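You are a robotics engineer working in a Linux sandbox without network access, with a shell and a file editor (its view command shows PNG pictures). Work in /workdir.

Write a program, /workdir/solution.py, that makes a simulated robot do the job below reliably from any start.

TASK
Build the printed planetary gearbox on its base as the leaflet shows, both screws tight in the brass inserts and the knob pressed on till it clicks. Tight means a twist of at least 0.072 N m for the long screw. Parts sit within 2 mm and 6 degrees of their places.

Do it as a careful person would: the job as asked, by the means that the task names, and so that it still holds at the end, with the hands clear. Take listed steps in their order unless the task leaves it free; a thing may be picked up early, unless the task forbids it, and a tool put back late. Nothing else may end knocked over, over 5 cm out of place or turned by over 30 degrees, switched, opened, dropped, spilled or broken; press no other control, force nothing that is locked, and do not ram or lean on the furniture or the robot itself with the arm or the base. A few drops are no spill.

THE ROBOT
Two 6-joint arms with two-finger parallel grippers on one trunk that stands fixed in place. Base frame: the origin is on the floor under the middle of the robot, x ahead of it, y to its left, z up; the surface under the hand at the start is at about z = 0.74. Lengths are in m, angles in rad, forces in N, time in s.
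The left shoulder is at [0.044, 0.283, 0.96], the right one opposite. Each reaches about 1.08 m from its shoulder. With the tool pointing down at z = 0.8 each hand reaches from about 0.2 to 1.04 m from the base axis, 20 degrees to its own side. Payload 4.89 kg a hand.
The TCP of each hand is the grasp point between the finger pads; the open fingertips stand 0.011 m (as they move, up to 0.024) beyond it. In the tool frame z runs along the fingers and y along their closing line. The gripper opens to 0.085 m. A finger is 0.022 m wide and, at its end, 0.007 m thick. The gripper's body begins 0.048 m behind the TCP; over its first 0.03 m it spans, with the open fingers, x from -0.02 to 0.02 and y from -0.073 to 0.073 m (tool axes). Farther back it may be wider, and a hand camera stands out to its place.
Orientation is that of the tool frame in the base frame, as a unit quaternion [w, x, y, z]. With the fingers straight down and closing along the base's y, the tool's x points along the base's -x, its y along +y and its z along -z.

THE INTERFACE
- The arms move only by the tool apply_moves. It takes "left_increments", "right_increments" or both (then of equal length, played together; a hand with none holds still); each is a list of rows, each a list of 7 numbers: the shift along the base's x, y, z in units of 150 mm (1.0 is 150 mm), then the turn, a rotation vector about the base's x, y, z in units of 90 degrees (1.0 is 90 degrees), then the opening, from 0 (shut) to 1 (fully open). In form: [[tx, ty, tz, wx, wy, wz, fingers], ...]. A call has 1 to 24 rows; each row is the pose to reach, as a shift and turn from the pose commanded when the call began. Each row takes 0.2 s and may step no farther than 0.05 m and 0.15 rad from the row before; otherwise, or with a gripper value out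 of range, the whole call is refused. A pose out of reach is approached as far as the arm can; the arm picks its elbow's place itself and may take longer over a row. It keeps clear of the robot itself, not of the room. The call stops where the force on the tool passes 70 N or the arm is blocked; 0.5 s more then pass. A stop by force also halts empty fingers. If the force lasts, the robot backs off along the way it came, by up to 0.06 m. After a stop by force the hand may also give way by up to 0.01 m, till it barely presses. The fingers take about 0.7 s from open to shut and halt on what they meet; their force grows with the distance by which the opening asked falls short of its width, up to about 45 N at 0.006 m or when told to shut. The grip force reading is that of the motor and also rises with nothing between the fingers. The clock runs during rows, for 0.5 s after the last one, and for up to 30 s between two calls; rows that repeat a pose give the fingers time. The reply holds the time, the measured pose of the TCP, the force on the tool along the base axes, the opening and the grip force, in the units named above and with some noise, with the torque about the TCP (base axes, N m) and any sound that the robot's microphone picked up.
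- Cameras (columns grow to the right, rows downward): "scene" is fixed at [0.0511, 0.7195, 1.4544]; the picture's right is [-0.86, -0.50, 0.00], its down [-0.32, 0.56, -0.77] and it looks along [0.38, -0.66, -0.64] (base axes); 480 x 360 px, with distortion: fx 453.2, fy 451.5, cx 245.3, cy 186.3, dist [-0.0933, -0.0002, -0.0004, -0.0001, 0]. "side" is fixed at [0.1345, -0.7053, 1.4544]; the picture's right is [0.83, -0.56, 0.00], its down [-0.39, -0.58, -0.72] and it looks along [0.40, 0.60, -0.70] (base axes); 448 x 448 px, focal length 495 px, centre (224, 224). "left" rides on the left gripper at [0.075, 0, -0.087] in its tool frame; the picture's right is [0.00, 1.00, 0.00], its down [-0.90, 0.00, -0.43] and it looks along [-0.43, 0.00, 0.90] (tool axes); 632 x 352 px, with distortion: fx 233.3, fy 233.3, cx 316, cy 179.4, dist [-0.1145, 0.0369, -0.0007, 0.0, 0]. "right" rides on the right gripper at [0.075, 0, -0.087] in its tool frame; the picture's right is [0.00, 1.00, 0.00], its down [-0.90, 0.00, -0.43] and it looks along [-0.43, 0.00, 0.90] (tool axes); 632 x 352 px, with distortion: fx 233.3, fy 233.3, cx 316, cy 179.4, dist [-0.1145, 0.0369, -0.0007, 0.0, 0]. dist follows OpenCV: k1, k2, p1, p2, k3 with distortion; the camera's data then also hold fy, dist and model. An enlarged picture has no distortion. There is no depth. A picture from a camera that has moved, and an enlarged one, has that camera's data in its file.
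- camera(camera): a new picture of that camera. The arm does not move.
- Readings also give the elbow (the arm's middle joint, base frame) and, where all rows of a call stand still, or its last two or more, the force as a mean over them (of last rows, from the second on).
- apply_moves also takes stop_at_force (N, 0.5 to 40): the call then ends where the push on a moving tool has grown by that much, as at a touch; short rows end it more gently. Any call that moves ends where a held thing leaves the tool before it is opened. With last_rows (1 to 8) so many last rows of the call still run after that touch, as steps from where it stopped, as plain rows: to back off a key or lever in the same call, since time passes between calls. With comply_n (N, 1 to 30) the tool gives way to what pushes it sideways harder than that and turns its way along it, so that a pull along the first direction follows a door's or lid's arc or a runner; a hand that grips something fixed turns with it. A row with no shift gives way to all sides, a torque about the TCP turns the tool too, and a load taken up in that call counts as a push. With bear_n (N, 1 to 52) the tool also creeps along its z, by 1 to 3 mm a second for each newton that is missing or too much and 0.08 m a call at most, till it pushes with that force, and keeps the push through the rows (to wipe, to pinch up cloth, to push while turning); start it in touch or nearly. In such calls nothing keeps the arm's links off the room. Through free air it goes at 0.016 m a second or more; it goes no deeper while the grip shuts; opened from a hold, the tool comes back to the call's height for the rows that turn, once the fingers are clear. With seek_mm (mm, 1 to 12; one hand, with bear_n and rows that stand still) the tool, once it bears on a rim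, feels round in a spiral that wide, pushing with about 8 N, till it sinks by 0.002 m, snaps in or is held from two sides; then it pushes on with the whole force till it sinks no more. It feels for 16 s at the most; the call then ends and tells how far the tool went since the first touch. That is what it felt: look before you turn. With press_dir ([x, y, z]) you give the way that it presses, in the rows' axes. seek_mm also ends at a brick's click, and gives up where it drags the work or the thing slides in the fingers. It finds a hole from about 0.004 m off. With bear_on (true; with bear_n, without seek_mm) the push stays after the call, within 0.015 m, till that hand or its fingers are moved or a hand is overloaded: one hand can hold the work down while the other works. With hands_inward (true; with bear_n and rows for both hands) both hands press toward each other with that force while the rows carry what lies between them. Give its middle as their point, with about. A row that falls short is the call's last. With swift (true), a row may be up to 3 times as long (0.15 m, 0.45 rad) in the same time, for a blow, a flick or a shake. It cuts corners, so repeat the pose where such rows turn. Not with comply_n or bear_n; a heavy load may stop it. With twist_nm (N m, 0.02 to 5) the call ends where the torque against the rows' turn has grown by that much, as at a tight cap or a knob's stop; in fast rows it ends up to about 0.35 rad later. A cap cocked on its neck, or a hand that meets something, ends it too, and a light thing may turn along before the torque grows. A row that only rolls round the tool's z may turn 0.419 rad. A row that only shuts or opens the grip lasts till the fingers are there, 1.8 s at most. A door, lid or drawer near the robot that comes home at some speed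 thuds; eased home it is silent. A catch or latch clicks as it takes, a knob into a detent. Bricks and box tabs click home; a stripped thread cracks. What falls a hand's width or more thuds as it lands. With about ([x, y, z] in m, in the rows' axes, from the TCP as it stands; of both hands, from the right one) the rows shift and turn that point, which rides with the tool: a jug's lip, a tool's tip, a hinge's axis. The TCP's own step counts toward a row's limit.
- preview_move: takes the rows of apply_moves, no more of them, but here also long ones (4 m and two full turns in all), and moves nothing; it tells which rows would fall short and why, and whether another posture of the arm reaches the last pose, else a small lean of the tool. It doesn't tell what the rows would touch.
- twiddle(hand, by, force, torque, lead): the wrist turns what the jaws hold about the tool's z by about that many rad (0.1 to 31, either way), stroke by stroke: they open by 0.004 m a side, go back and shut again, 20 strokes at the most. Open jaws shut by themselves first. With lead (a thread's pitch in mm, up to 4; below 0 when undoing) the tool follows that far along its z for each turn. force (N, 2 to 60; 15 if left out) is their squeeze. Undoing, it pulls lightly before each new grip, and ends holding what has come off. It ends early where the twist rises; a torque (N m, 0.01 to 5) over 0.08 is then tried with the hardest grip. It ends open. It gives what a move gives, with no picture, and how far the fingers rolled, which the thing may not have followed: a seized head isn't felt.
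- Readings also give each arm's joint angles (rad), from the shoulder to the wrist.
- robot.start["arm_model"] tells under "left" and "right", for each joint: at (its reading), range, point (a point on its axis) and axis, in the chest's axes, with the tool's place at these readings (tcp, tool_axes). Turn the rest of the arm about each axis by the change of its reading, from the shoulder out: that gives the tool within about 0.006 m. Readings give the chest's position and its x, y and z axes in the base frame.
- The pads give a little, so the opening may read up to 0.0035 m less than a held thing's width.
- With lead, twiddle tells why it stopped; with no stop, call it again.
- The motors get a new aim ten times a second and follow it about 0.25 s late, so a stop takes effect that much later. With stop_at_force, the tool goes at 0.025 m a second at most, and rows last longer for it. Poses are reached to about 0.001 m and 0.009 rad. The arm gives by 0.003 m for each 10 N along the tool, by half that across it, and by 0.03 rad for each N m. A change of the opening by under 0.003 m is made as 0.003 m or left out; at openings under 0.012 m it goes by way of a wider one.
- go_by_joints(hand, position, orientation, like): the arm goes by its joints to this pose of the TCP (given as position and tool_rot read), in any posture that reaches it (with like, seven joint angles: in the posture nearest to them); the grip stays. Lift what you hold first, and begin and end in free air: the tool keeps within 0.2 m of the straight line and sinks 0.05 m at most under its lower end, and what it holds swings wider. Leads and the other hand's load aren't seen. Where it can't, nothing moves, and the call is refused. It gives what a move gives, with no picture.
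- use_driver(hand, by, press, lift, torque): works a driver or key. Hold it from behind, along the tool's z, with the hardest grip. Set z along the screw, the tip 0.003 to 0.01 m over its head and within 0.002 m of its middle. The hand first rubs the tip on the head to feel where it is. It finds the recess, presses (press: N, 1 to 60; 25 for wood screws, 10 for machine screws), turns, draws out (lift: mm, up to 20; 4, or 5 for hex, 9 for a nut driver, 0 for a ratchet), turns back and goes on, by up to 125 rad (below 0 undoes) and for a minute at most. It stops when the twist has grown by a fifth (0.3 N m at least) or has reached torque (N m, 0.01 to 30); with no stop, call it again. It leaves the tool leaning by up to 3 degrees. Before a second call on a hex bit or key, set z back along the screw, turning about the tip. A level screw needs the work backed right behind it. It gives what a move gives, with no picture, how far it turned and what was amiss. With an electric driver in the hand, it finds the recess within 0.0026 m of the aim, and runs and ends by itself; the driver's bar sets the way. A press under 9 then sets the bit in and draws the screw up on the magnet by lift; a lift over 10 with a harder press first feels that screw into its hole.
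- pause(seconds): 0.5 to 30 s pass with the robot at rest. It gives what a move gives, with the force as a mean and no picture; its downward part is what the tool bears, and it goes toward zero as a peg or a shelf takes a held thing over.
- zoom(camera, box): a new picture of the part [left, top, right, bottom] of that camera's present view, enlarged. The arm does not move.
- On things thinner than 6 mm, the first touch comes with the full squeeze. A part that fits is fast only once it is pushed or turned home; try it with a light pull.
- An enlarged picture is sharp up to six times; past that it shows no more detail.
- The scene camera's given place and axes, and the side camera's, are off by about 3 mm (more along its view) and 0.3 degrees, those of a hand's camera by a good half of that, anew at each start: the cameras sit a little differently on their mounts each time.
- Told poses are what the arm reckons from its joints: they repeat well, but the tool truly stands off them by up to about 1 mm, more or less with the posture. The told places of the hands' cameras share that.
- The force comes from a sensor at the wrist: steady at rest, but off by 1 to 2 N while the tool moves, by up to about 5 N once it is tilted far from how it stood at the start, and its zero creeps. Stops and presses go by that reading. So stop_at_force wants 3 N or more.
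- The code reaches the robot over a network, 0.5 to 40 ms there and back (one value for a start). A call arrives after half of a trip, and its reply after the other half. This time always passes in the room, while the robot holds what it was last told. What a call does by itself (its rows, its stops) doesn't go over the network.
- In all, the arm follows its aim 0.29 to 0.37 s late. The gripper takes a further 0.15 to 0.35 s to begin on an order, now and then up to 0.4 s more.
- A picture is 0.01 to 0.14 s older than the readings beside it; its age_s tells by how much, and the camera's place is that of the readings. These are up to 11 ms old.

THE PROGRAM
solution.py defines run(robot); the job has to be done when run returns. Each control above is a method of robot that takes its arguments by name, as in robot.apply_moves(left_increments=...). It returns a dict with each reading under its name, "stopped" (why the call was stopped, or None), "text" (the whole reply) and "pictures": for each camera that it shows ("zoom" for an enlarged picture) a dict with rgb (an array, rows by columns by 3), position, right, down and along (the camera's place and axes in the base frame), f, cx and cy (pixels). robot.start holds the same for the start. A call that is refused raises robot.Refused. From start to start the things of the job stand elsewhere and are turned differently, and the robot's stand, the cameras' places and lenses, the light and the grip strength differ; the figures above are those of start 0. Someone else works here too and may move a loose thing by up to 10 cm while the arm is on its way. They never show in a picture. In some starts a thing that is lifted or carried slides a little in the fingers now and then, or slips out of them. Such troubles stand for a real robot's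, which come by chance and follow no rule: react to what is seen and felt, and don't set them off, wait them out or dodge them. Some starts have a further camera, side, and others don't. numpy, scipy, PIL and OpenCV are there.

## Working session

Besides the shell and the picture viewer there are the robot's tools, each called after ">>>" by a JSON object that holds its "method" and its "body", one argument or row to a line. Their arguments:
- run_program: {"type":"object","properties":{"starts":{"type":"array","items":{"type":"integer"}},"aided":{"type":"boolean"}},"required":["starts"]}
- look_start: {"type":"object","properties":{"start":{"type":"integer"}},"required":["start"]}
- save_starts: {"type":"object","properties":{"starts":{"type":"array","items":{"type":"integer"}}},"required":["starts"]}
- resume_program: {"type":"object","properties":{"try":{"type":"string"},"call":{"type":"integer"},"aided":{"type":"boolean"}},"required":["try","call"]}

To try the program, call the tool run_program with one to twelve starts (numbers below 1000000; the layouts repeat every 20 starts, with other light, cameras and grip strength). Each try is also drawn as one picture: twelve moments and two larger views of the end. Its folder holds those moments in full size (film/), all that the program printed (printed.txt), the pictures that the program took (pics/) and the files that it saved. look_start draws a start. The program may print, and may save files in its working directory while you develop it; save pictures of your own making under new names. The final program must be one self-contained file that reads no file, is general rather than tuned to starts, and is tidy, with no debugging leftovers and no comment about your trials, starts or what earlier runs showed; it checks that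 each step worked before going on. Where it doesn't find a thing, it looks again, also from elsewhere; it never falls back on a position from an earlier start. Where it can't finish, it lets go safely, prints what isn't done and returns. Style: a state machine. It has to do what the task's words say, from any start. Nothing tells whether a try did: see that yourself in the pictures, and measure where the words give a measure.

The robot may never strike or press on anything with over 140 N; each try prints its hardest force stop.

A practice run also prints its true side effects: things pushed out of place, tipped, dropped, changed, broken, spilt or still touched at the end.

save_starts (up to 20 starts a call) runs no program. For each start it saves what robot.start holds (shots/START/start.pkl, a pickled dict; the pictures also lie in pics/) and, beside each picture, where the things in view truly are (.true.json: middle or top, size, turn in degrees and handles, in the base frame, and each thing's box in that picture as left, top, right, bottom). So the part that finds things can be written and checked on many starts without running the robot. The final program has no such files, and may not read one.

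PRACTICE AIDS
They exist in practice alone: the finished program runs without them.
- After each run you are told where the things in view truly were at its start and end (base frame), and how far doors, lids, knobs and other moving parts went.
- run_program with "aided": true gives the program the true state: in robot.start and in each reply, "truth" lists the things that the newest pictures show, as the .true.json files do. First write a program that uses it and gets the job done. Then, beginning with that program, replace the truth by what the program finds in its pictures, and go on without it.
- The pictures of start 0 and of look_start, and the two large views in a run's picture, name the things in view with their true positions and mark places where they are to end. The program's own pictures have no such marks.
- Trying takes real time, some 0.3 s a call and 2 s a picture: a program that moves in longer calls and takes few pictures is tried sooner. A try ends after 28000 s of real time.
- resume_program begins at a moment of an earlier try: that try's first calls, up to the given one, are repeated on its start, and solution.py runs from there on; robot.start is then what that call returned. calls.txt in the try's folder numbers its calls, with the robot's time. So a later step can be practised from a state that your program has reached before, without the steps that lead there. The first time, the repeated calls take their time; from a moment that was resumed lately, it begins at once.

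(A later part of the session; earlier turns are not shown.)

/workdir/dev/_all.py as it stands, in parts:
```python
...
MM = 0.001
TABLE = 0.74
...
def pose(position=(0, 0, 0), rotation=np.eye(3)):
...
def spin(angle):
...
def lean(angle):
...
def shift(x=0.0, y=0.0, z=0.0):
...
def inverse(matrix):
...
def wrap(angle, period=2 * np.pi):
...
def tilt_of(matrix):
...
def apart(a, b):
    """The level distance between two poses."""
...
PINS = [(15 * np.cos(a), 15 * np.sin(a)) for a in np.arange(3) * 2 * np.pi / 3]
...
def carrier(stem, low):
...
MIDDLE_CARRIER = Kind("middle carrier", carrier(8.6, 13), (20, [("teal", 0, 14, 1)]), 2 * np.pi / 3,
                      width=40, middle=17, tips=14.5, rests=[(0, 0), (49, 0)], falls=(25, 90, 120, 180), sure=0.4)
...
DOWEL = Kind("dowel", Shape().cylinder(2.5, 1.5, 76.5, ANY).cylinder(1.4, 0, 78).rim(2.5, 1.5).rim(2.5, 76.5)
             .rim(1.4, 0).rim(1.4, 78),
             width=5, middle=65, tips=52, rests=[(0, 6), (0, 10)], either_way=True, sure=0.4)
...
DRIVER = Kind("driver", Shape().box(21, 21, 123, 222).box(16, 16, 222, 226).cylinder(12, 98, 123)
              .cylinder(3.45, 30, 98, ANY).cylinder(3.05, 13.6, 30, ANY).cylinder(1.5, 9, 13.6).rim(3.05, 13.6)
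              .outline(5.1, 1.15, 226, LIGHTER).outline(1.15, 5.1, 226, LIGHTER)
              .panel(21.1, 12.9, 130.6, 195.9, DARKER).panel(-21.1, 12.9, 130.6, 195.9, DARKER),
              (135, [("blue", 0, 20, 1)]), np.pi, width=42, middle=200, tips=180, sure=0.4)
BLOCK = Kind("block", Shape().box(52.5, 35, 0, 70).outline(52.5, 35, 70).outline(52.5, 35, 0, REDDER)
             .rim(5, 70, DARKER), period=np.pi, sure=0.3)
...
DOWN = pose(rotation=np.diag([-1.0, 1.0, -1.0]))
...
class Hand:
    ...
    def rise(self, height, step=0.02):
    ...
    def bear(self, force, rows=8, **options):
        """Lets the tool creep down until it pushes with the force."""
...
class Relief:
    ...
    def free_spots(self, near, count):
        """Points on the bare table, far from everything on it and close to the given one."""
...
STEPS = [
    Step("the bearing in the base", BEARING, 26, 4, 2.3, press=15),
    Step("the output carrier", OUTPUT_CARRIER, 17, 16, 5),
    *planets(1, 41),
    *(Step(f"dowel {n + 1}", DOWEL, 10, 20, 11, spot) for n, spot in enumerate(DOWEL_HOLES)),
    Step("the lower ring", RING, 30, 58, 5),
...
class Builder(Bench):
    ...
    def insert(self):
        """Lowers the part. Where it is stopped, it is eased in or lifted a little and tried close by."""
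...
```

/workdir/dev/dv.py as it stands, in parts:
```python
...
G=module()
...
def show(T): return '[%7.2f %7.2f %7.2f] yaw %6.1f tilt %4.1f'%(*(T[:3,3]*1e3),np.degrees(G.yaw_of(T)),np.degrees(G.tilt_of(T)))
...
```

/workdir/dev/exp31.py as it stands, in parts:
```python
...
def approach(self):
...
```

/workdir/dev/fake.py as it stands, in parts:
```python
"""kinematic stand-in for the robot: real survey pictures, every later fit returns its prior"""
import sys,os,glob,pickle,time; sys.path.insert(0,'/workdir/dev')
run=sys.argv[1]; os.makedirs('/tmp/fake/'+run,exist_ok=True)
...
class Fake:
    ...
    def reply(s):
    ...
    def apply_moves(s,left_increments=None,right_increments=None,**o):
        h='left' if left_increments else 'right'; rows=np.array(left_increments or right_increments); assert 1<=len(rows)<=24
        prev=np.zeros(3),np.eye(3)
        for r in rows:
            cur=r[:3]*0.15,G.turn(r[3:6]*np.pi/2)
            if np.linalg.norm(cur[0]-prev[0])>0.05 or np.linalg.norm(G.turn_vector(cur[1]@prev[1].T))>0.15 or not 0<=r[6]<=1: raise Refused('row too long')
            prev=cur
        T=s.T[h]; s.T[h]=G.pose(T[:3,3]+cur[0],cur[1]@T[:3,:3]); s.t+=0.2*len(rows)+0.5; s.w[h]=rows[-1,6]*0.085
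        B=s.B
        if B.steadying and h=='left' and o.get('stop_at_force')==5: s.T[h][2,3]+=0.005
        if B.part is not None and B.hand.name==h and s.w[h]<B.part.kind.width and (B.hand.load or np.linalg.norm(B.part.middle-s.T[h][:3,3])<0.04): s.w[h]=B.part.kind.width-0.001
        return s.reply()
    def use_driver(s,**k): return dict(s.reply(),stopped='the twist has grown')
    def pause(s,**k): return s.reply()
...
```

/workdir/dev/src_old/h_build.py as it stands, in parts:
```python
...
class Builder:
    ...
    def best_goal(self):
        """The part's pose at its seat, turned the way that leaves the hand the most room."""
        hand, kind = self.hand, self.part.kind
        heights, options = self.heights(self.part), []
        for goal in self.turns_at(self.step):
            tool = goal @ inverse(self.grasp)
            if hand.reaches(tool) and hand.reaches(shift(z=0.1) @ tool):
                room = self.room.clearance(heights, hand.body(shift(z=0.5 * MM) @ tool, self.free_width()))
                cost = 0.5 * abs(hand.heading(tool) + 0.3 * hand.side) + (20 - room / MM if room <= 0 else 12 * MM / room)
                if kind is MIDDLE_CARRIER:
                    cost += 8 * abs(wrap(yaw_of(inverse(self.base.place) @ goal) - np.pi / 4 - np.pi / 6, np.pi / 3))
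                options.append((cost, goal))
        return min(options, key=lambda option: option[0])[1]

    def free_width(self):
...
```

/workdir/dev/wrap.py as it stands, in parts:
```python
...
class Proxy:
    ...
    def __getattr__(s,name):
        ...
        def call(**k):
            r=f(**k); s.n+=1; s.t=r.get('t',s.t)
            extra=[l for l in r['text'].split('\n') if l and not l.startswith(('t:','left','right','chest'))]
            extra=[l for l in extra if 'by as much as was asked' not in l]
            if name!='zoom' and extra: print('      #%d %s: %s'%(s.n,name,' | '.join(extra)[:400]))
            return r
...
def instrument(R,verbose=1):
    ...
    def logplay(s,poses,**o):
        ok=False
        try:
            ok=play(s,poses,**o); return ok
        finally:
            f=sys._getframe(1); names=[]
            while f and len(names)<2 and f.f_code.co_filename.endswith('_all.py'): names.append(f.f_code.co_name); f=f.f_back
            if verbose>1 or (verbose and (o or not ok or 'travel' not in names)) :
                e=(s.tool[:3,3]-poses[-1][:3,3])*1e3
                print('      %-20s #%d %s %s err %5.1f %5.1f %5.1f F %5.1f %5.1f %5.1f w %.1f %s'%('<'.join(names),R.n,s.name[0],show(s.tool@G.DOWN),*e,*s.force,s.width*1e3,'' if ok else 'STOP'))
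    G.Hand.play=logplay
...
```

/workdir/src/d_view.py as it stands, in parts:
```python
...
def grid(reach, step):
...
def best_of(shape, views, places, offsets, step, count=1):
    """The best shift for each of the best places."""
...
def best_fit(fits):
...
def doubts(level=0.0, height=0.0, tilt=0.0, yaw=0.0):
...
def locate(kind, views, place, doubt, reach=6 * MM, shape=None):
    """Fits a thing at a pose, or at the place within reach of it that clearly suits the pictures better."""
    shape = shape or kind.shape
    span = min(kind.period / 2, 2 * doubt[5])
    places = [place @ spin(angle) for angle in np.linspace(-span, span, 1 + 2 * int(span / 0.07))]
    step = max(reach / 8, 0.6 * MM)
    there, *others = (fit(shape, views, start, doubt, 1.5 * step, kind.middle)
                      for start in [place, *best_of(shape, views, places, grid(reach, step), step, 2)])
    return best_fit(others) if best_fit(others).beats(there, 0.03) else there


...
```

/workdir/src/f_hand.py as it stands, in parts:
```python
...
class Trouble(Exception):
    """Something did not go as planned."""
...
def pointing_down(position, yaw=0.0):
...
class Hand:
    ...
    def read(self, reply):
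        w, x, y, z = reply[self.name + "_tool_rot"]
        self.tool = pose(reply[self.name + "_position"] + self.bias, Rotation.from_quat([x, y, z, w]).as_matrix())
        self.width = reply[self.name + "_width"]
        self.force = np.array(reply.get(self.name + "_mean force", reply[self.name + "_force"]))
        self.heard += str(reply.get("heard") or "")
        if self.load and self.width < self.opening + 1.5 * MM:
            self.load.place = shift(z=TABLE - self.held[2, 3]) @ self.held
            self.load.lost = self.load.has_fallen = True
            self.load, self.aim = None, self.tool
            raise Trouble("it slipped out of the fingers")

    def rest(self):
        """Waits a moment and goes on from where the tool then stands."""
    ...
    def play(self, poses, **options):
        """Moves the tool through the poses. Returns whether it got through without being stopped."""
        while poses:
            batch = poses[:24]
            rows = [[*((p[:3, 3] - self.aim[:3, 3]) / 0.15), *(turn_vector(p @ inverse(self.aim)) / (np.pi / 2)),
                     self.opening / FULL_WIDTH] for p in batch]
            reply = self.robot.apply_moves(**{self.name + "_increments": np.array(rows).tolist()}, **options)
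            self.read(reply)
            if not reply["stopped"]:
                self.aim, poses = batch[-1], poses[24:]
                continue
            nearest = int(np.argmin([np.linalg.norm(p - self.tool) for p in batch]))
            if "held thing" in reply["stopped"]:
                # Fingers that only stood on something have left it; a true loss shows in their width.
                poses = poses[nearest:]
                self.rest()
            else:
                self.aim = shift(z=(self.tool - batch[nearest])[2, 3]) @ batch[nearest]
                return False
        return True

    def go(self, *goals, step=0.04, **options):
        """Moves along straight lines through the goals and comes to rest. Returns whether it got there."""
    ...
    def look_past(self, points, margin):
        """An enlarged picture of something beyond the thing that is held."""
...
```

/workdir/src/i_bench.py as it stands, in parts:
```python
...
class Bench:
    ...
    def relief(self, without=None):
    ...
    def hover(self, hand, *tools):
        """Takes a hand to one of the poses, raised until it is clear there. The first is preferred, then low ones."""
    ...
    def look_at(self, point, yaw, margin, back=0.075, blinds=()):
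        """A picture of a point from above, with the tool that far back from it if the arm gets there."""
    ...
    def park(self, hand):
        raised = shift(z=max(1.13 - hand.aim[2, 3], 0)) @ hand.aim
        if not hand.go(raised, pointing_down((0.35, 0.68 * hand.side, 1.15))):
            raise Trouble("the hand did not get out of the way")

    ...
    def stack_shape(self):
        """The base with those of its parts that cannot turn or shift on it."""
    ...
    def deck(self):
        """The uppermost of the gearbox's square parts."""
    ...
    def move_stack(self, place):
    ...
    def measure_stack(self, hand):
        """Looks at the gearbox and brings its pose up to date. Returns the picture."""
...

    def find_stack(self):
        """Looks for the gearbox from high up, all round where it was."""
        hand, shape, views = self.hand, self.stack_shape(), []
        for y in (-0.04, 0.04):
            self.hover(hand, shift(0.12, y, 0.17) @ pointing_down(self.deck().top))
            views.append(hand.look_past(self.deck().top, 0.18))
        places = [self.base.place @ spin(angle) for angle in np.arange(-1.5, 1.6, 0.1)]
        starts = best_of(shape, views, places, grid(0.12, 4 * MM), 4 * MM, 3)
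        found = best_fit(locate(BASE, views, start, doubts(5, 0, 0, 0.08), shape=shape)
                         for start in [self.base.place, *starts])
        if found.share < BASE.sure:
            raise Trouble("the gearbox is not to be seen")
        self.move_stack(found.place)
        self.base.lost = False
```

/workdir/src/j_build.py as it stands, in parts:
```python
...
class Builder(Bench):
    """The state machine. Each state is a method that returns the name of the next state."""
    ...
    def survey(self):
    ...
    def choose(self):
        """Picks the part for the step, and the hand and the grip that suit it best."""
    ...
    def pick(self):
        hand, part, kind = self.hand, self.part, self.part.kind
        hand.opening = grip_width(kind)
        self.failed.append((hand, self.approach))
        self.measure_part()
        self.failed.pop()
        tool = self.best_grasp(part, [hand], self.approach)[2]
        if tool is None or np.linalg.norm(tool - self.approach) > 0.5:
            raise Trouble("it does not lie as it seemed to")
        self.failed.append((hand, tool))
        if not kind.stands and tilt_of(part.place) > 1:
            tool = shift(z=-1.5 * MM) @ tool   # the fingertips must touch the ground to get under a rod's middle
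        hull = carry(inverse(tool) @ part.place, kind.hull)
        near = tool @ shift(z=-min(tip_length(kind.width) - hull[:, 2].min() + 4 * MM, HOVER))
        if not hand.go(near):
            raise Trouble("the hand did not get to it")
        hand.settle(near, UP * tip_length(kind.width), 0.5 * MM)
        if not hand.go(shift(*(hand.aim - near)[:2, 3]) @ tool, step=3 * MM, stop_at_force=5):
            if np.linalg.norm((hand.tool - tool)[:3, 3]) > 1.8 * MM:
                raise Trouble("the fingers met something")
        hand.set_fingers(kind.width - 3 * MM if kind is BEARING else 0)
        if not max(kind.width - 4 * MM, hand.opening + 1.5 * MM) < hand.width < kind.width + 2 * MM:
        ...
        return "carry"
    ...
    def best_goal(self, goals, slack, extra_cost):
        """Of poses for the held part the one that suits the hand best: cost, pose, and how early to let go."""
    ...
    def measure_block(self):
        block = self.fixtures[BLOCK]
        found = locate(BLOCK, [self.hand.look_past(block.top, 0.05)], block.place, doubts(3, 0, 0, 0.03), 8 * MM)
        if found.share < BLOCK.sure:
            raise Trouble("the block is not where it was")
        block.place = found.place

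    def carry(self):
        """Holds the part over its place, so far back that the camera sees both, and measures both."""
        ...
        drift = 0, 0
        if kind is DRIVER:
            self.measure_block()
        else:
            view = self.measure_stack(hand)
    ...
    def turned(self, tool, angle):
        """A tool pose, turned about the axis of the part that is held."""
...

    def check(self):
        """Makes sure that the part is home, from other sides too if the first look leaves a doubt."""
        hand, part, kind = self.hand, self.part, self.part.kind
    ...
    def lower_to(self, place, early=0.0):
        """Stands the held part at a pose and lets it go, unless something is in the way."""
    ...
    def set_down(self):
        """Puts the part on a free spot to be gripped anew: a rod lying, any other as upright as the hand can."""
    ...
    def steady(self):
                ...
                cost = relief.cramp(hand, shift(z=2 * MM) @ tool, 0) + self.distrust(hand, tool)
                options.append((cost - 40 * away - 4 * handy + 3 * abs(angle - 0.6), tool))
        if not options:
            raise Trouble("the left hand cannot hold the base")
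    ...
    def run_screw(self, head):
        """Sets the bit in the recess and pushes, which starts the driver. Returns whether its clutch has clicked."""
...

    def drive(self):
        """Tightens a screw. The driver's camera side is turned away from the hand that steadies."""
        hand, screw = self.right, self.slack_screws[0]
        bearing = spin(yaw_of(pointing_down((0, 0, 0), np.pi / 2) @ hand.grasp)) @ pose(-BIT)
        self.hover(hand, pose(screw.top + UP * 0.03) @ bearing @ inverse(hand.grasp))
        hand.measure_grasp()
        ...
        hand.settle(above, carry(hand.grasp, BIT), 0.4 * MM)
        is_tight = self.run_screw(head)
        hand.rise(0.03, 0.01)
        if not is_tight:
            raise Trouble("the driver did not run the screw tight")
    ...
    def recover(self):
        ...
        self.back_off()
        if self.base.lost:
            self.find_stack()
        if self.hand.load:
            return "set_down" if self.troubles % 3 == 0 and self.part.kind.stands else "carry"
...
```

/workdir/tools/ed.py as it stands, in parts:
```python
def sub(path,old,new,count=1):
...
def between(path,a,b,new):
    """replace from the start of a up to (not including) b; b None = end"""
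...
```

```bash
cd /workdir && for r in 029_start103 030_start110 030_start115 029_start107; do echo "--- $r"; awk '/^== carry \[the lower ring/ {p=1} /^== check \[the lower ring/ {p=0} p' runs/$r/log.txt | grep -v "go<rise" | cut -c1-150 | awk 'NR<=14 || /==/ || /^the/ || /grasp|measure_st|dowel_dr/ {print; next} /STOP/ {print}' | head -34; done
```

```text
--- 029_start103
== carry [the lower ring] call 224 t=410 real 750 cpu 80
    grasp          #226 [ 577.52   25.61  873.02] yaw   -8.6 tilt  0.4 share 0.87  in tool -0.04  0.21  0.14 
    measure_stack  #227 [ 537.78   31.16  740.00] yaw  171.6 tilt  0.0 share 0.76  moved -0.02 -0.03 -0.00
    dowel_drift    #227 [ 512.24   12.22  750.00] yaw  -75.9 tilt  0.2 share 0.64  moved  0.01  0.02  0.00
    dowel_drift    #227 [ 563.35   50.12  749.99] yaw  -60.9 tilt  0.2 share 0.67  moved  0.01 -0.01 -0.01
== insert [the lower ring] call 227 t=414 real 760 cpu 81
      go<insert            #228 l [ 537.10   30.95  900.95] yaw   -8.4 tilt  0.4 err  -0.4  -0.1  -0.3 F  -0.7   0.2  -0.3 w 57.9 
      go<insert            #229 l [ 537.60   31.05  859.15] yaw   -8.4 tilt  0.4 err   0.1   0.0   0.3 F  -0.7  -0.1  -0.1 w 57.9 
      go<insert            #231 l [ 538.00   30.95  803.55] yaw   -8.4 tilt  0.4 err   0.4  -0.1  10.7 F  -0.7   0.0   0.2 w 57.9 STOP
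      go<insert            #233 l [ 538.10   31.15  806.55] yaw   -8.4 tilt  0.4 err  -0.2   0.1   0.0 F  -0.9   0.1  -0.4 w 57.9 
      go<insert            #234 l [ 538.10   31.05  803.45] yaw   -8.4 tilt  0.3 err  -0.2   0.0  10.6 F  -1.2   0.2   0.7 w 57.9 STOP
      go<insert            #236 l [ 537.50   31.45  806.35] yaw   -7.5 tilt  0.5 err   0.5  -0.1  -0.1 F  -0.2  -1.8  -0.3 w 57.9 
      go<insert            #237 l [ 537.40   31.25  803.65] yaw   -7.5 tilt  0.5 err   0.4  -0.3  10.8 F  -0.5  -0.9   0.5 w 57.9 STOP
      go<insert            #239 l [ 537.30   30.45  806.35] yaw   -8.8 tilt  0.5 err  -0.4   0.3  -0.3 F  -0.4   1.6  -0.1 w 57.9 
      go<insert            #240 l [ 537.30   30.55  803.35] yaw   -8.8 tilt  0.5 err  -0.4   0.4  10.5 F  -0.7  -0.3   1.5 w 57.9 STOP
      go<insert            #243 l [ 538.00   31.45  803.55] yaw   -8.3 tilt  0.5 err  -0.2  -0.3  10.7 F  -0.4  -0.2   0.3 w 57.9 STOP
      go<insert            #246 l [ 537.20   30.85  803.45] yaw   -7.7 tilt  0.5 err   0.6   0.0  10.6 F   0.1   0.3   0.6 w 57.9 STOP
      go<insert            #249 l [ 538.10   30.45  803.65] yaw   -8.6 tilt  0.4 err  -0.4   0.0  10.8 F  -1.4   0.1   0.3 w 57.9 STOP
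      go<insert            #252 l [ 537.20   31.65  803.65] yaw   -8.6 tilt  0.5 err  -0.1  -0.5  10.8 F  -0.2  -0.6   0.7 w 57.9 STOP
      go<insert            #255 l [ 537.10   30.35  803.45] yaw   -7.7 tilt  0.3 err   0.1   0.5  10.6 F  -0.1   0.5   0.1 w 57.9 STOP
the lower ring: it does not go in
== recover [the lower ring] call 257 t=463 real 951 cpu 81
== carry [the lower ring] call 260 t=469 real 976 cpu 81
    grasp          #262 [ 577.71   25.40  868.29] yaw   -8.5 tilt  0.4 share 0.94  in tool  0.08  0.22  5.37 MOVED
    measure_stack  #263 [ 537.70   30.99  740.00] yaw  171.6 tilt  0.0 share 0.77  moved -0.08 -0.17 -0.00
    dowel_drift    #263 [ 512.20   12.02  750.00] yaw  -75.9 tilt  0.2 share 0.24  moved  0.03  0.02  0.00
    dowel_drift    #263 [ 563.13   49.94  750.01] yaw  -60.9 tilt  0.7 share 0.52  moved -0.10 -0.05  0.01
== insert [the lower ring] call 263 t=471 real 981 cpu 81
      go<insert            #270 l [ 537.67   30.92  803.54] yaw   -8.5 tilt  0.6 err   0.8   0.1   5.5 F  -0.8  -0.4   0.9 w 57.9 STOP
== release [the lower ring] call 270 t=489 real 1009 cpu 81
--- 030_start110
== carry [the lower ring] call 208 t=407 real 763 cpu 82
    grasp          #210 [ 475.23   21.52  872.46] yaw   91.4 tilt  0.2 share 0.88  in tool  0.03 -0.09  0.11 
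    measure_stack  #211 [ 435.97   20.08  740.00] yaw    1.6 tilt  0.0 share 0.75  moved -0.09 -0.04 -0.00
    dowel_drift    #211 [ 457.85   43.21  749.98] yaw  -95.9 tilt  0.2 share 0.65  moved  0.02 -0.00 -0.02
    dowel_drift    #211 [ 414.10   -3.03  749.99] yaw  -73.4 tilt  0.2 share 0.73  moved -0.02  0.02 -0.01
== insert [the lower ring] call 211 t=411 real 774 cpu 83
      go<insert            #212 l [ 435.47   20.28  900.93] yaw    1.4 tilt  0.4 err  -0.5   0.1  -0.4 F   0.3   0.5  -0.4 w 58.0 
      go<insert            #213 l [ 435.57   20.48  858.43] yaw    1.4 tilt  0.4 err  -0.4   0.3  -0.6 F   0.3   0.2  -0.2 w 58.0 
      settle<insert        #214 l [ 435.67   20.18  859.33] yaw    1.4 tilt  0.4 err  -0.5   0.3  -0.2 F   0.1   0.5  -0.3 w 58.0 
      go<insert            #216 l [ 435.67   19.88  804.13] yaw    1.4 tilt  0.3 err  -0.5  -0.0  11.1 F   0.2   0.3   1.5 w 58.0 STOP
      go<insert            #218 l [ 436.67   20.28  806.93] yaw    1.4 tilt  0.4 err  -0.2   0.4  -0.2 F  -0.0   0.5  -0.3 w 58.0 
      go<insert            #219 l [ 436.57   20.18  804.13] yaw    1.4 tilt  0.3 err  -0.3   0.3  11.1 F   0.2   0.9   0.8 w 58.0 STOP
      go<insert            #221 l [ 435.67   20.68  807.13] yaw    2.3 tilt  0.5 err   0.0   0.3   0.0 F   1.4  -0.0  -0.6 w 58.0 
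      go<insert            #222 l [ 435.77   20.58  804.13] yaw    2.3 tilt  0.3 err   0.1   0.2  11.1 F   1.1   0.1   1.3 w 58.0 STOP
      go<insert            #225 l [ 436.27   19.88  804.13] yaw    0.9 tilt  0.3 err  -0.0   0.8  11.1 F   0.0   1.0   0.7 w 58.0 STOP
      go<insert            #228 l [ 436.87   20.48  804.33] yaw    1.4 tilt  0.3 err   0.1  -0.2  11.3 F  -0.2   0.2   1.4 w 58.0 STOP
      go<insert            #231 l [ 435.67   19.78  804.33] yaw    2.3 tilt  0.4 err   0.5   0.1  11.3 F   1.1   1.1   0.2 w 58.0 STOP
      go<insert            #234 l [ 436.47   19.58  803.93] yaw    1.0 tilt  0.3 err  -0.7   0.3  10.9 F   0.0   0.5   0.3 w 58.0 STOP
      go<insert            #237 l [ 435.67   20.38  804.13] yaw    1.0 tilt  0.4 err  -0.2  -0.7  11.1 F   0.2   0.6   1.3 w 58.0 STOP
      go<insert            #240 l [ 435.67   19.68  804.33] yaw    2.1 tilt  0.4 err   0.0   0.9  11.3 F   0.3   1.9   0.8 w 58.0 STOP
the lower ring: it does not go in
== recover [the lower ring] call 242 t=462 real 1033 cpu 83
== carry [the lower ring] call 245 t=468 real 1064 cpu 83
    grasp          #247 [ 477.04   21.83  867.40] yaw   91.3 tilt  0.6 share 0.88  in tool  0.20 -0.09  5.87 MOVED
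    measure_stack  #248 [ 436.47   20.09  740.00] yaw    1.4 tilt  0.0 share 0.77  moved  0.50  0.01 -0.00
    dowel_drift    #248 [ 458.33   43.11  750.00] yaw  -96.1 tilt  0.5 share 0.62  moved -0.07 -0.04 -0.00
    dowel_drift    #248 [ 414.55   -2.92  750.00] yaw  -73.6 tilt  0.2 share 0.18  moved  0.01  0.04  0.00
== insert [the lower ring] call 248 t=470 real 1070 cpu 84
      go<insert            #253 l [ 437.17   20.07  803.63] yaw    1.4 tilt  0.2 err   0.9   0.0   4.8 F   0.4   0.1   0.8 w 58.0 STOP
== release [the lower ring] call 253 t=487 real 1114 cpu 84
--- 030_start115
== carry [the lower ring] call 240 t=467 real 862 cpu 86
    grasp          #242 [ 424.51 -138.61  867.15] yaw   76.0 tilt  0.7 share 0.89  in tool -0.10  0.11  5.15 MOVED
    measure_stack  #243 [ 415.14 -177.94  740.00] yaw   75.9 tilt  0.0 share 0.87  moved  0.20  0.11 -0.00
    dowel_drift    #243 [ 398.81 -150.63  749.99] yaw  -74.1 tilt  0.1 share 0.65  moved  0.01  0.01 -0.01
    dowel_drift    #243 [ 431.47 -205.27  749.99] yaw   15.9 tilt  0.1 share 0.79  moved -0.01 -0.02 -0.01
== insert [the lower ring] call 243 t=470 real 871 cpu 87
      go<insert            #244 r [ 415.66 -176.79  899.74] yaw   75.9 tilt  0.6 err   0.2   0.1  -0.5 F   0.5  -0.4  -0.1 w 58.1 
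      go<insert            #245 r [ 415.46 -176.89  863.14] yaw   75.9 tilt  0.6 err  -0.0   0.0  -0.3 F   1.0  -0.3   0.4 w 58.1 
      go<insert            #247 r [ 415.66 -176.79  807.44] yaw   75.9 tilt  0.6 err   0.2   0.2  10.0 F   0.4  -0.4   1.1 w 58.1 STOP
      go<insert            #249 r [ 416.06 -176.69  810.34] yaw   75.9 tilt  0.7 err  -0.1   0.3  -0.1 F  -0.7  -1.1   0.4 w 58.1 
      go<insert            #250 r [ 415.66 -176.69  807.24] yaw   75.9 tilt  0.7 err  -0.5   0.3   9.8 F  -0.3   0.4   0.8 w 58.1 STOP
      go<insert            #252 r [ 415.16 -176.29  809.94] yaw   76.4 tilt  0.9 err   0.2   0.1  -0.3 F   0.6  -1.2  -0.1 w 58.1 
      go<insert            #253 r [ 415.16 -176.49  807.24] yaw   76.4 tilt  0.7 err   0.2  -0.1   9.8 F   0.7   0.1   1.2 w 58.1 STOP
      go<insert            #255 r [ 415.66 -177.39  810.04] yaw   75.5 tilt  0.8 err   0.1   0.4  -0.2 F   0.3   0.2  -0.0 w 58.1 
      go<insert            #256 r [ 415.66 -177.19  807.34] yaw   75.5 tilt  0.7 err   0.1   0.6   9.9 F   0.7   0.0   0.4 w 58.1 STOP
      go<insert            #259 r [ 416.16 -176.29  807.44] yaw   75.5 tilt  0.9 err   0.1  -0.1  10.0 F  -1.0  -0.2   0.2 w 58.1 STOP
== release [the lower ring] call 259 t=501 real 1014 cpu 87
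--- 029_start107
== carry [the lower ring] call 194 t=376 real 687 cpu 81
    grasp          #196 [ 440.35 -103.97  873.65] yaw  -74.8 tilt  0.2 share 0.93  in tool  0.17  0.03  0.16 
    measure_stack  #197 [ 429.92  -64.94  740.00] yaw  104.9 tilt  0.0 share 0.69  moved  0.27  0.32  0.00
    dowel_drift    #197 [ 402.39  -48.95  750.00] yaw  -90.1 tilt  0.1 share 0.64  moved -0.01  0.01 -0.00
    dowel_drift    #197 [ 457.44  -80.87  750.00] yaw -105.1 tilt  0.2 share 0.65  moved -0.00  0.04 -0.00
== insert [the lower ring] call 197 t=381 real 696 cpu 82
      go<insert            #198 l [ 430.04  -65.84  901.57] yaw  -74.9 tilt  0.2 err   0.1  -0.7   0.1 F  -0.2   0.3  -0.9 w 58.0 
      go<insert            #199 l [ 429.64  -65.44  859.07] yaw  -74.9 tilt  0.2 err  -0.3  -0.3   0.2 F  -0.1   0.2  -0.1 w 58.0 
      settle<insert        #200 l [ 429.64  -65.44  858.97] yaw  -74.9 tilt  0.2 err  -0.4  -0.6   0.2 F  -0.6   0.6  -0.4 w 58.0 
      settle<insert        #201 l [ 430.74  -64.94  858.77] yaw  -74.9 tilt  0.2 err   0.5  -0.4  -0.0 F  -0.1   0.5  -0.7 w 58.0 
      settle<insert        #202 l [ 429.94  -65.14  859.47] yaw  -74.9 tilt  0.2 err   0.3  -0.5   0.6 F   0.1  -0.3  -0.4 w 58.0 
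      go<insert            #204 l [ 429.84  -64.94  802.77] yaw  -74.9 tilt  0.2 err   0.3  -0.4   9.9 F   0.2   0.1   0.5 w 58.0 STOP
      go<insert            #206 l [ 430.44  -64.74  805.57] yaw  -75.0 tilt  0.2 err   0.2  -0.2  -0.2 F  -1.1   0.5  -0.9 w 58.0 
      go<insert            #207 l [ 430.14  -64.74  802.77] yaw  -75.0 tilt  0.2 err  -0.1  -0.2   9.9 F  -0.2   0.5   0.1 w 58.0 STOP
      go<insert            #210 l [ 429.44  -64.44  802.57] yaw  -74.5 tilt  0.2 err   0.5  -0.5   9.7 F   0.8  -0.2  -0.5 w 58.0 STOP
      go<insert            #213 l [ 429.44  -64.94  802.77] yaw  -75.4 tilt  0.2 err  -0.2   0.4   9.9 F  -0.4   1.6  -0.5 w 58.0 STOP
      go<insert            #216 l [ 430.14  -63.94  802.57] yaw  -75.0 tilt  0.1 err   0.0  -0.2   9.7 F  -0.2   0.9   0.1 w 58.0 STOP
== release [the lower ring] call 216 t=417 real 804 cpu 82
```

```bash
cd /workdir && cat tools/ed.py && python - <<'EOF'
import sys; sys.path.insert(0,'tools')
from ed import *
sub('d_view.py','np.linspace(-span, span, 1 + 2 * int(span / 0.07))]','np.linspace(-span, span, 1 + 2 * round(span / 0.08))]')
sub('f_hand.py','''        self.heard += str(reply.get("heard") or "")
''','''        self.twist = reply[self.name + "_torque"][2]
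        self.heard += str(reply.get("heard") or "")
''')
sub('f_hand.py','''                self.aim, poses = batch[-1], poses[24:]
                continue
''','''                self.aim, poses = batch[-1], poses[24:]
                if poses and np.linalg.norm((self.tool - self.aim)[:3, 3]) > 0.025:   # the arm has fallen short
                    self.rest()
                    return False
                continue
''')
sub('i_bench.py','''        raised = shift(z=max(1.13 - hand.aim[2, 3], 0)) @ hand.aim
        if not hand.go(raised, pointing_down((0.35, 0.68 * hand.side, 1.15))):
''','''        raised = [shift(z=height) @ hand.aim for height in np.arange(1.13 - hand.aim[2, 3], 0, -0.02)]
        if not hand.go(next(filter(hand.reaches, raised), hand.aim), pointing_down((0.35, 0.68 * hand.side, 1.15))):
''')
between('i_bench.py','    def find_stack(self):','@@@END@@@' if False else '        self.base.lost = False','''    def find_anew(self, thing, shape, top):
        """The pose of a thing that has been shifted on the table. It is looked for from high up."""
        hand, views = self.hand, []
        for x, y in ((0.03, -0.05), (0.1, 0.05)):
            self.hover(hand, shift(x, y, 0.17) @ pointing_down(top))
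            views.append(hand.look_past(top, 0.18))
        places = [thing.place @ spin(angle) for angle in np.arange(-1.5, 1.6, 0.1)]
        starts = best_of(shape, views, places, grid(0.12, 4 * MM), 4 * MM, 3)
        found = best_fit(locate(thing.kind, views, start, doubts(5, 0, 0, 0.08), shape=shape)
                         for start in [thing.place, *starts])
        if found.share < thing.kind.sure:
            raise Trouble(f"the {thing.kind.name} is not to be seen")
        thing.lost = False
        return found.place
''')
EOF
tail -22 src/i_bench.py; grep -n "_torque\|force" dev/fake.py | head
```

```text
def sub(path,old,new,count=1):
    path='/workdir/src/'+path if '/' not in path else path
    s=open(path).read(); assert s.count(old)>=1,(path,old); assert count!=1 or s.count(old)==1,('many',path,old); open(path,'w').write(s.replace(old,new))
def between(path,a,b,new):
    """replace from the start of a up to (not including) b; b None = end"""
    path='/workdir/src/'+path if '/' not in path else path
    s=open(path).read(); assert s.count(a)==1,(path,a,s.count(a)); i=s.index(a); j=s.index(b,i+1) if b else len(s); open(path,'w').write(s[:i]+new+s[j:])
            self.base.lost = True
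            raise Trouble("the gearbox is not where it was")
        self.move_stack(found.place)
        return view

    def find_anew(self, thing, shape, top):
        """The pose of a thing that has been shifted on the table. It is looked for from high up."""
        hand, views = self.hand, []
        for x, y in ((0.03, -0.05), (0.1, 0.05)):
            self.hover(hand, shift(x, y, 0.17) @ pointing_down(top))
            views.append(hand.look_past(top, 0.18))
        places = [thing.place @ spin(angle) for angle in np.arange(-1.5, 1.6, 0.1)]
        starts = best_of(shape, views, places, grid(0.12, 4 * MM), 4 * MM, 3)
        found = best_fit(locate(thing.kind, views, start, doubts(5, 0, 0, 0.08), shape=shape)
                         for start in [thing.place, *starts])
        if found.share < thing.kind.sure:
            raise Trouble(f"the {thing.kind.name} is not to be seen")
        thing.lost = False
        return found.place
        self.base.lost = False


21:            x,y,z,w=Rotation.from_matrix(T[:3,:3]).as_quat(); r.update({h+'_tool_rot':[w,x,y,z],h+'_position':T[:3,3].copy(),h+'_width':s.w[h],h+'_force':[0,0,0]})
32:        if B.steadying and h=='left' and o.get('stop_at_force')==5: s.T[h][2,3]+=0.005
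```

```bash
cd /workdir && python - <<'EOF'
import sys; sys.path.insert(0,'tools')
from ed import *
sub('i_bench.py','''        thing.lost = False
        return found.place
        self.base.lost = False
''','''        return found.place
''')
sub('i_bench.py','''        hand, views = self.hand, []
        for x, y in ((0.03''','''        hand, views, thing.lost = self.hand, [], False
        for x, y in ((0.03''')
sub('i_bench.py','''        raised = [shift(z=height) @ hand.aim for height in np.arange(1.13 - hand.aim[2, 3], 0, -0.02)]
        if not hand.go(next(filter(hand.reaches, raised), hand.aim), pointing_down((0.35, 0.68 * hand.side, 1.15))):
''','''        raised = [shift(z=max(level - hand.aim[2, 3], 0)) @ hand.aim for level in np.arange(1.13, 1, -0.02)]
        if not hand.go(next(filter(hand.reaches, raised), raised[0]), pointing_down((0.35, 0.68 * hand.side, 1.15))):
''')
sub('j_build.py','''        if self.base.lost:
            self.find_stack()
''','''        block = self.fixtures[BLOCK]
        if self.base.lost:
            self.move_stack(self.find_anew(self.base, self.stack_shape(), self.deck().top))
        if block.lost:
            block.place = self.find_anew(block, BLOCK.shape, block.top)
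''')
sub('j_build.py','''        found = locate(BLOCK, [self.hand.look_past(block.top, 0.05)], block.place, doubts(3, 0, 0, 0.03), 8 * MM)
        if found.share < BLOCK.sure:
''','''        found = locate(BLOCK, [self.hand.look_past(block.top, 0.07)], block.place, doubts(3, 0, 0, 0.04), 8 * MM)
        if found.share < BLOCK.sure:
            block.lost = True
''')
sub('j_build.py','''        if kind is DRIVER:
            return "check_screws"
''','''        if kind is MIDDLE_CARRIER:
            self.number_pins(part)
        if kind is DRIVER:
            return "check_screws"
''')
sub('j_build.py','''    def check(self):
''','''    def number_pins(self, carrier):
        """The last planet leaves the fingers the least room, so it gets the pin that is farthest from the dowels."""
        dowels, last_pin = [thing for thing in self.built if thing.kind is DOWEL], shift(*np.multiply(PINS[-1], MM))
        carrier.place = max((carrier.place @ spin(turns * carrier.kind.period) for turns in range(3)),
                            key=lambda place: min(apart(place @ last_pin, dowel.place) for dowel in dowels))

    def check(self):
''')
sub('j_build.py','''                options.append((cost - 40 * away - 4 * handy + 3 * abs(angle - 0.6), tool))
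''','''                lever = min(apart(pose(spot), screw.place) for screw in self.slack_screws)
                options.append((cost - 40 * (away + lever) - 4 * handy + 3 * abs(angle - 0.6), tool))
''')
sub('j_build.py','''        self.failed.pop()
        hand.bear(22, bear_on=True)
        return "drive"
''','''        self.failed.pop()
        return "drive"
''')
sub('j_build.py','''        hand, screw = self.right, self.slack_screws[0]
''','''        hand, screw = self.right, self.slack_screws[0]
        self.left.bear(22, bear_on=True)
''')
sub('j_build.py','''        is_tight = self.run_screw(head)
        hand.rise(0.03, 0.01)
''','''        idle_twist = hand.twist
        is_tight = self.run_screw(head)
        self.draw_bit(idle_twist)
''')
sub('j_build.py','''    def drive(self):
''','''    def draw_bit(self, idle_twist):
        """Draws the bit out. The twist that is left would wedge it in the recess, so that is rolled off first."""
        hand = self.right
        hand.go(hand.tool)
        for _ in range(8):
            if abs(hand.twist - idle_twist) < 0.06:
                break
            hand.go(self.turned(hand.aim, 0.06 * (hand.twist - idle_twist)))
        hand.rise(0.03, 0.01)

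    def drive(self):
''')
sub('/workdir/dev/wrap.py',"w %.1f %s'%('<'.join(names),R.n,s.name[0],show(s.tool@G.DOWN),*e,*s.force,s.width*1e3,'' if ok else 'STOP'))","w %.1f T %.2f %s'%('<'.join(names),R.n,s.name[0],show(s.tool@G.DOWN),*e,*s.force,s.width*1e3,s.twist,'' if ok else 'STOP'))")
sub('/workdir/dev/wrap.py',"""            extra=[l for l in r['text'].split('\\n') if l and not l.startswith(('t:','left','right','chest'))]
""","""            extra=[l for l in r['text'].split('\\n') if l and not l.startswith(('t:','left_','right_','chest'))]
""")
sub('/workdir/dev/fake.py',"h+'_force':[0,0,0]})","h+'_force':[0,0,0],h+'_torque':[0,0,0]})")
sub('/workdir/dev/fake.py',"        if B.part is not None and B.hand.name==h","        if h=='right' and B.steadying and o.get('bear_n')==13: return dict(s.reply(),heard='click')\n        if B.part is not None and B.hand.name==h")
EOF
cat > dev/flips.py <<'EOF'
"""practice on a short list of steps; some parts are first laid down turned over on purpose"""
import sys,os; sys.path.insert(0,'/workdir/dev')
import wrap as W
from dv import G,np
from gearbox import *
def topple(B):
    styles=G.grip_styles
    G.grip_styles=lambda kind:[(c-10*np.arccos(-t[2,2])*1.5+15,t) for c,t in styles(kind) if 0.75<np.arccos(-t[2,2])<1.05]
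    old=G.grip_styles; G.grip_styles=lambda kind:sorted(old(kind),key=lambda s:s[0])
    try:
        B.choose(); print('TOPPLE plan',B.hand.name,W.show(B.approach@DOWN)); B.pick()
    finally: G.grip_styles=styles
    hand,part=B.hand,B.part
    frame=hand.grasp@spin(np.arctan2(-hand.grasp[1,0],hand.grasp[1,1])); leaning=np.arctan2(-frame[2,0],-frame[2,2])
    goals=[spin(yaw)@lean(np.copysign(t,leaning))@inverse(frame)@hand.grasp for t in np.arange(1.7,2.3,0.1) for yaw in np.arange(12)*np.pi/6]
    goals=[shift(z=TABLE-carry(g,part.kind.hull)[:,2].min())@g for g in goals]
    options=[B.best_goal([shift(*s[:2])@g for g in goals],0.02,lambda g:9*(2.3-tilt_of(g))) for s in B.relief().free_spots((0.42,0.05*hand.side),4)]
    c,goal,early=min(options,key=lambda o:o[0]); print('TOPPLE to',W.show(goal),c,early)
    B.lower_to(goal,early); part.lost=True
def main(robot,plan,**kw):
    N=int(os.getcwd().split('start')[-1]); keep,flips,away=plan[N]
    steps=[G.STEPS[i] for i in keep]; flips={keep.index(i) for i in flips}; away={keep.index(i) for i in away}
    find=G.Builder.find_things; full=list(G.STEPS); survey=G.Builder.survey; choose=G.Builder.choose; insert=G.Builder.insert
    def new_survey(B):
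        G.STEPS[:]=full; out=survey(B); G.STEPS[:]=steps; return out
    def new_choose(B):
        if B.index in flips:
            flips.discard(B.index); topple(B)
        return choose(B)
    def new_insert(B):
        if B.index not in away: return insert(B)
        print('UPRIGHT in hand',W.show(B.hand.held)); B.set_down(); B.loose.remove(B.part); B.fixtures[B.index]=B.part; return 'advance'
    G.Builder.survey=new_survey; G.Builder.choose=new_choose; G.Builder.insert=new_insert
    G.Builder.check_screws=lambda B:(B.look_at(B.deck().top,0.8,0.04,-0.01),B.measure_stack(B.hand),'advance')[-1]
    W.main(robot,**kw)
EOF
python - <<'EOF'
import sys; sys.path.insert(0,'/workdir/dev')
from dv import G
for i,s in enumerate(G.STEPS): print(i,s.name)
EOF
time python3 dev/fake.py 022_start43 fresh | tail -1; grep -v "^ " /tmp/fake/022_start43/log.txt | grep -v "^==" | head; grep -A8 "== steady" /tmp/fake/022_start43/log.txt | cut -c1-160
```

```text
0 the bearing in the base
1 the output carrier
2 planet 1 of stage 1
3 planet 2 of stage 1
4 planet 3 of stage 1
5 dowel 1
6 dowel 2
7 the lower ring
8 the middle carrier
9 planet 1 of stage 2
10 planet 2 of stage 2
11 planet 3 of stage 2
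12 the upper ring
13 the sun gear
14 the cover
15 the bearing in the cover
16 screw 1
17 screw 2
18 the screws tightened and the driver back in its block
19 the knob
END index 18 calls 450 real 77 cpu 77 mem 315 IndexError('list index out of range')
/tmp/fake/022_start43
the screws tightened and the driver back in its block: it slipped out of the fingers
Traceback (most recent call last):
IndexError: list index out of range
END index 18 calls 450 real 77 cpu 77 mem 315 IndexError('list index out of range')
== steady [the screws tightened and the driver back in its block] call 410 t=620 real 75 cpu 75
      go<steady            #415 l [ 492.58   69.15  785.23] yaw  -75.0 tilt 43.0 err   0.0   0.0   0.0 F   0.0   0.0   0.0 w 0.0 T 0.00 
      go<steady            #416 l [ 492.58   69.15  775.23] yaw  -75.0 tilt 43.0 err   0.0   0.0   5.0 F   0.0   0.0   0.0 w 0.0 T 0.00 
== drive [the screws tightened and the driver back in its block] call 416 t=633 real 75 cpu 76
      bear<drive           #417 l [ 492.58   69.15  775.23] yaw  -75.0 tilt 43.0 err   0.0   0.0   0.0 F   0.0   0.0   0.0 w 0.0 T 0.00 
      go<drive             #423 r [ 558.62    4.41 1036.37] yaw   90.0 tilt  0.0 err   0.0   0.0   0.0 F   0.0   0.0   0.0 w 41.0 T 0.00 
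      go<run_screw         #424 r [ 558.62    4.41 1021.37] yaw   90.0 tilt  0.0 err   0.0   0.0   0.0 F   0.0   0.0   0.0 w 41.0 T 0.00 
      bear<run_screw       #425 r [ 558.62    4.41 1021.37] yaw   90.0 tilt  0.0 err   0.0   0.0   0.0 F   0.0   0.0   0.0 w 41.0 T 0.00 
      bear<run_screw       #426 r [ 558.62    4.41 1021.37] yaw   90.0 tilt  0.0 err   0.0   0.0   0.0 F   0.0   0.0   0.0 w 0.0 T 0.00 STOP
real	1m17.743s
user	1m17.524s
sys	0m0.812s
```

```bash
cd /workdir && grep -A14 Traceback /tmp/fake/022_start43/log.txt | tail -8; python - <<'EOF'
import sys; sys.path.insert(0,'tools')
from ed import *
sub('/workdir/dev/fake.py',"        if h=='right' and B.steadying and o.get('bear_n')==13: return dict(s.reply(),heard='click')\n","")
sub('/workdir/dev/fake.py',"s.w[h]=B.part.kind.width-0.001\n","s.w[h]=B.part.kind.width-0.001\n        if h=='right' and B.steadying and o.get('bear_n')==13: return dict(s.reply(),heard='click')\n")
EOF
python3 dev/fake.py 022_start43 fresh | tail -1; grep -v "^ " /tmp/fake/022_start43/log.txt | grep -v "^==" | head
```

```text
    out=fn(self)
  File "/workdir/dev/_all.py", line 1574, in search
    part.place = self.find_driver(self.take_survey(aside)) if part.kind is DRIVER else self.hunt(part, aside, self.sure)
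                 ~~~~~~~~~~~~~~~~^^^^^^^^^^^^^^^^^^^^^^^^^
  File "/workdir/dev/fake.py", line 55, in find_driver
    spot=survey.spots(G.DRIVER,1)[0][0]; p=G.shift(*spot[:2],0.74)@G.spin(np.radians(YAW[N%20])); self.fixtures[G.BLOCK]=G.Thing(G.BLOCK,p); return p
         ~~~~~~~~~~~~~~~~~~~~~~~~^^^
IndexError: list index out of range
END index 20 calls 493 real 71 cpu 71 mem 278 
/tmp/fake/022_start43
The gearbox is built.
END index 20 calls 493 real 71 cpu 71 mem 278 
```

```bash
cd /workdir && for f in runs/02[239]*/log.txt runs/030*/log.txt runs/018*/log.txt; do awk -v r=${f:5:12} '/^== / {s=$0; sub(/ call.*/,"",s); gsub(/the screws tightened and the driver back in its block/,"DRIVER",s)} /MOVED/ {print r, s, "slid", $(NF-3),$(NF-2),$(NF-1)} /slipped/ {print r, s, "SLIPPED OUT"}' $f; done | cut -c1-110
```

```text
022_start41/ == carry [planet 2 of stage 1] SLIPPED OUT
022_start42/ == pick [the bearing in the base] SLIPPED OUT
022_start44/ == carry [planet 1 of stage 1] SLIPPED OUT
022_start44/ == drive [DRIVER] SLIPPED OUT
023_start69/ == pick [the upper ring] slid 0.13 0.19 7.31
023_start69/ == pick [DRIVER] slid 0.59 -0.40 -0.44
023_start70/ == pick [DRIVER] slid 0.99 0.42 -0.79
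023_start72/ == pick [DRIVER] slid 0.67 -0.38 -1.13
023_start73/ == carry [planet 2 of stage 1] SLIPPED OUT
023_start73/ == pick [screw 2] slid -0.06 -0.35 -0.55
023_start73/ == drive [DRIVER] slid 0.61 -0.31 2.94
023_start74/ == carry [planet 3 of stage 1] slid -0.16 0.21 -1.32
023_start74/ == carry [planet 3 of stage 1] SLIPPED OUT
023_start74/ == carry [dowel 1] SLIPPED OUT
023_start76/ == drive [DRIVER] slid 1.18 0.34 -0.83
023_start79/ == drive [DRIVER] slid 0.56 -0.07 -0.59
029_start100 == pick [DRIVER] slid 0.81 0.06 -3.05
029_start101 == pick [the sun gear] slid 0.30 -0.24 -1.49
029_start101 == pick [DRIVER] slid 1.02 -0.06 -2.63
029_start102 == pick [DRIVER] slid 0.48 -0.03 -3.22
029_start103 == carry [dowel 2] slid -0.05 0.10 1.81
029_start103 == carry [the lower ring] slid 0.08 0.22 5.37
029_start103 == pick [DRIVER] slid 0.77 0.29 -0.57
029_start105 == pick [the bearing in the base] SLIPPED OUT
029_start105 == pick [planet 3 of stage 2] slid 0.28 -0.14 -7.51
029_start105 == carry [the cover] slid 0.10 0.01 1.67
029_start105 == pick [screw 1] slid 0.08 0.02 -0.34
029_start106 == carry [planet 2 of stage 1] slid 0.18 -0.05 -2.30
029_start106 == carry [planet 2 of stage 2] slid 0.82 -0.03 -1.52
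029_start106 == drive [DRIVER] slid 1.12 -0.02 -0.64
029_start107 == carry [the middle carrier] slid -0.73 0.05 4.61
029_start107 == pick [DRIVER] slid 0.57 -0.04 1.21
030_start108 == pick [screw 2] slid 0.12 -0.08 0.04
030_start108 == pick [DRIVER] slid 0.65 0.03 -2.56
030_start108 == drive [DRIVER] slid 0.09 -0.13 5.23
030_start109 == carry [planet 3 of stage 2] slid 0.24 0.20 -0.77
030_start110 == carry [planet 1 of stage 1] slid -0.22 -0.09 -2.45
030_start110 == carry [the lower ring] slid 0.20 -0.09 5.87
030_start110 == pick [planet 1 of stage 2] SLIPPED OUT
030_start110 == carry [the bearing in the cover] SLIPPED OUT
030_start111 == pick [DRIVER] slid 0.93 0.48 -0.85
030_start112 == pick [dowel 2] slid -0.03 -0.09 1.69
030_start112 == carry [dowel 2] slid 0.05 -0.01 1.01
030_start112 == carry [screw 1] slid 0.04 -0.15 -0.26
030_start112 == pick [DRIVER] slid 0.66 -0.02 -3.30
030_start113 == carry [the sun gear] slid -0.58 -0.16 1.12
030_start113 == drive [DRIVER] slid 1.04 -0.07 -1.69
030_start114 == carry [the cover] SLIPPED OUT
030_start114 == carry [the cover] SLIPPED OUT
030_start114 == drive [DRIVER] slid 0.49 -0.13 -0.70
030_start115 == pick [planet 1 of stage 1] SLIPPED OUT
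030_start115 == pick [dowel 2] SLIPPED OUT
030_start115 == carry [the lower ring] slid -0.10 0.11 5.15
030_start115 == pick [screw 1] slid 0.13 0.07 -0.33
030_start115 == pick [DRIVER] slid 0.65 0.18 -2.36
030_start115 == drive [DRIVER] slid -0.08 -0.06 2.79
```

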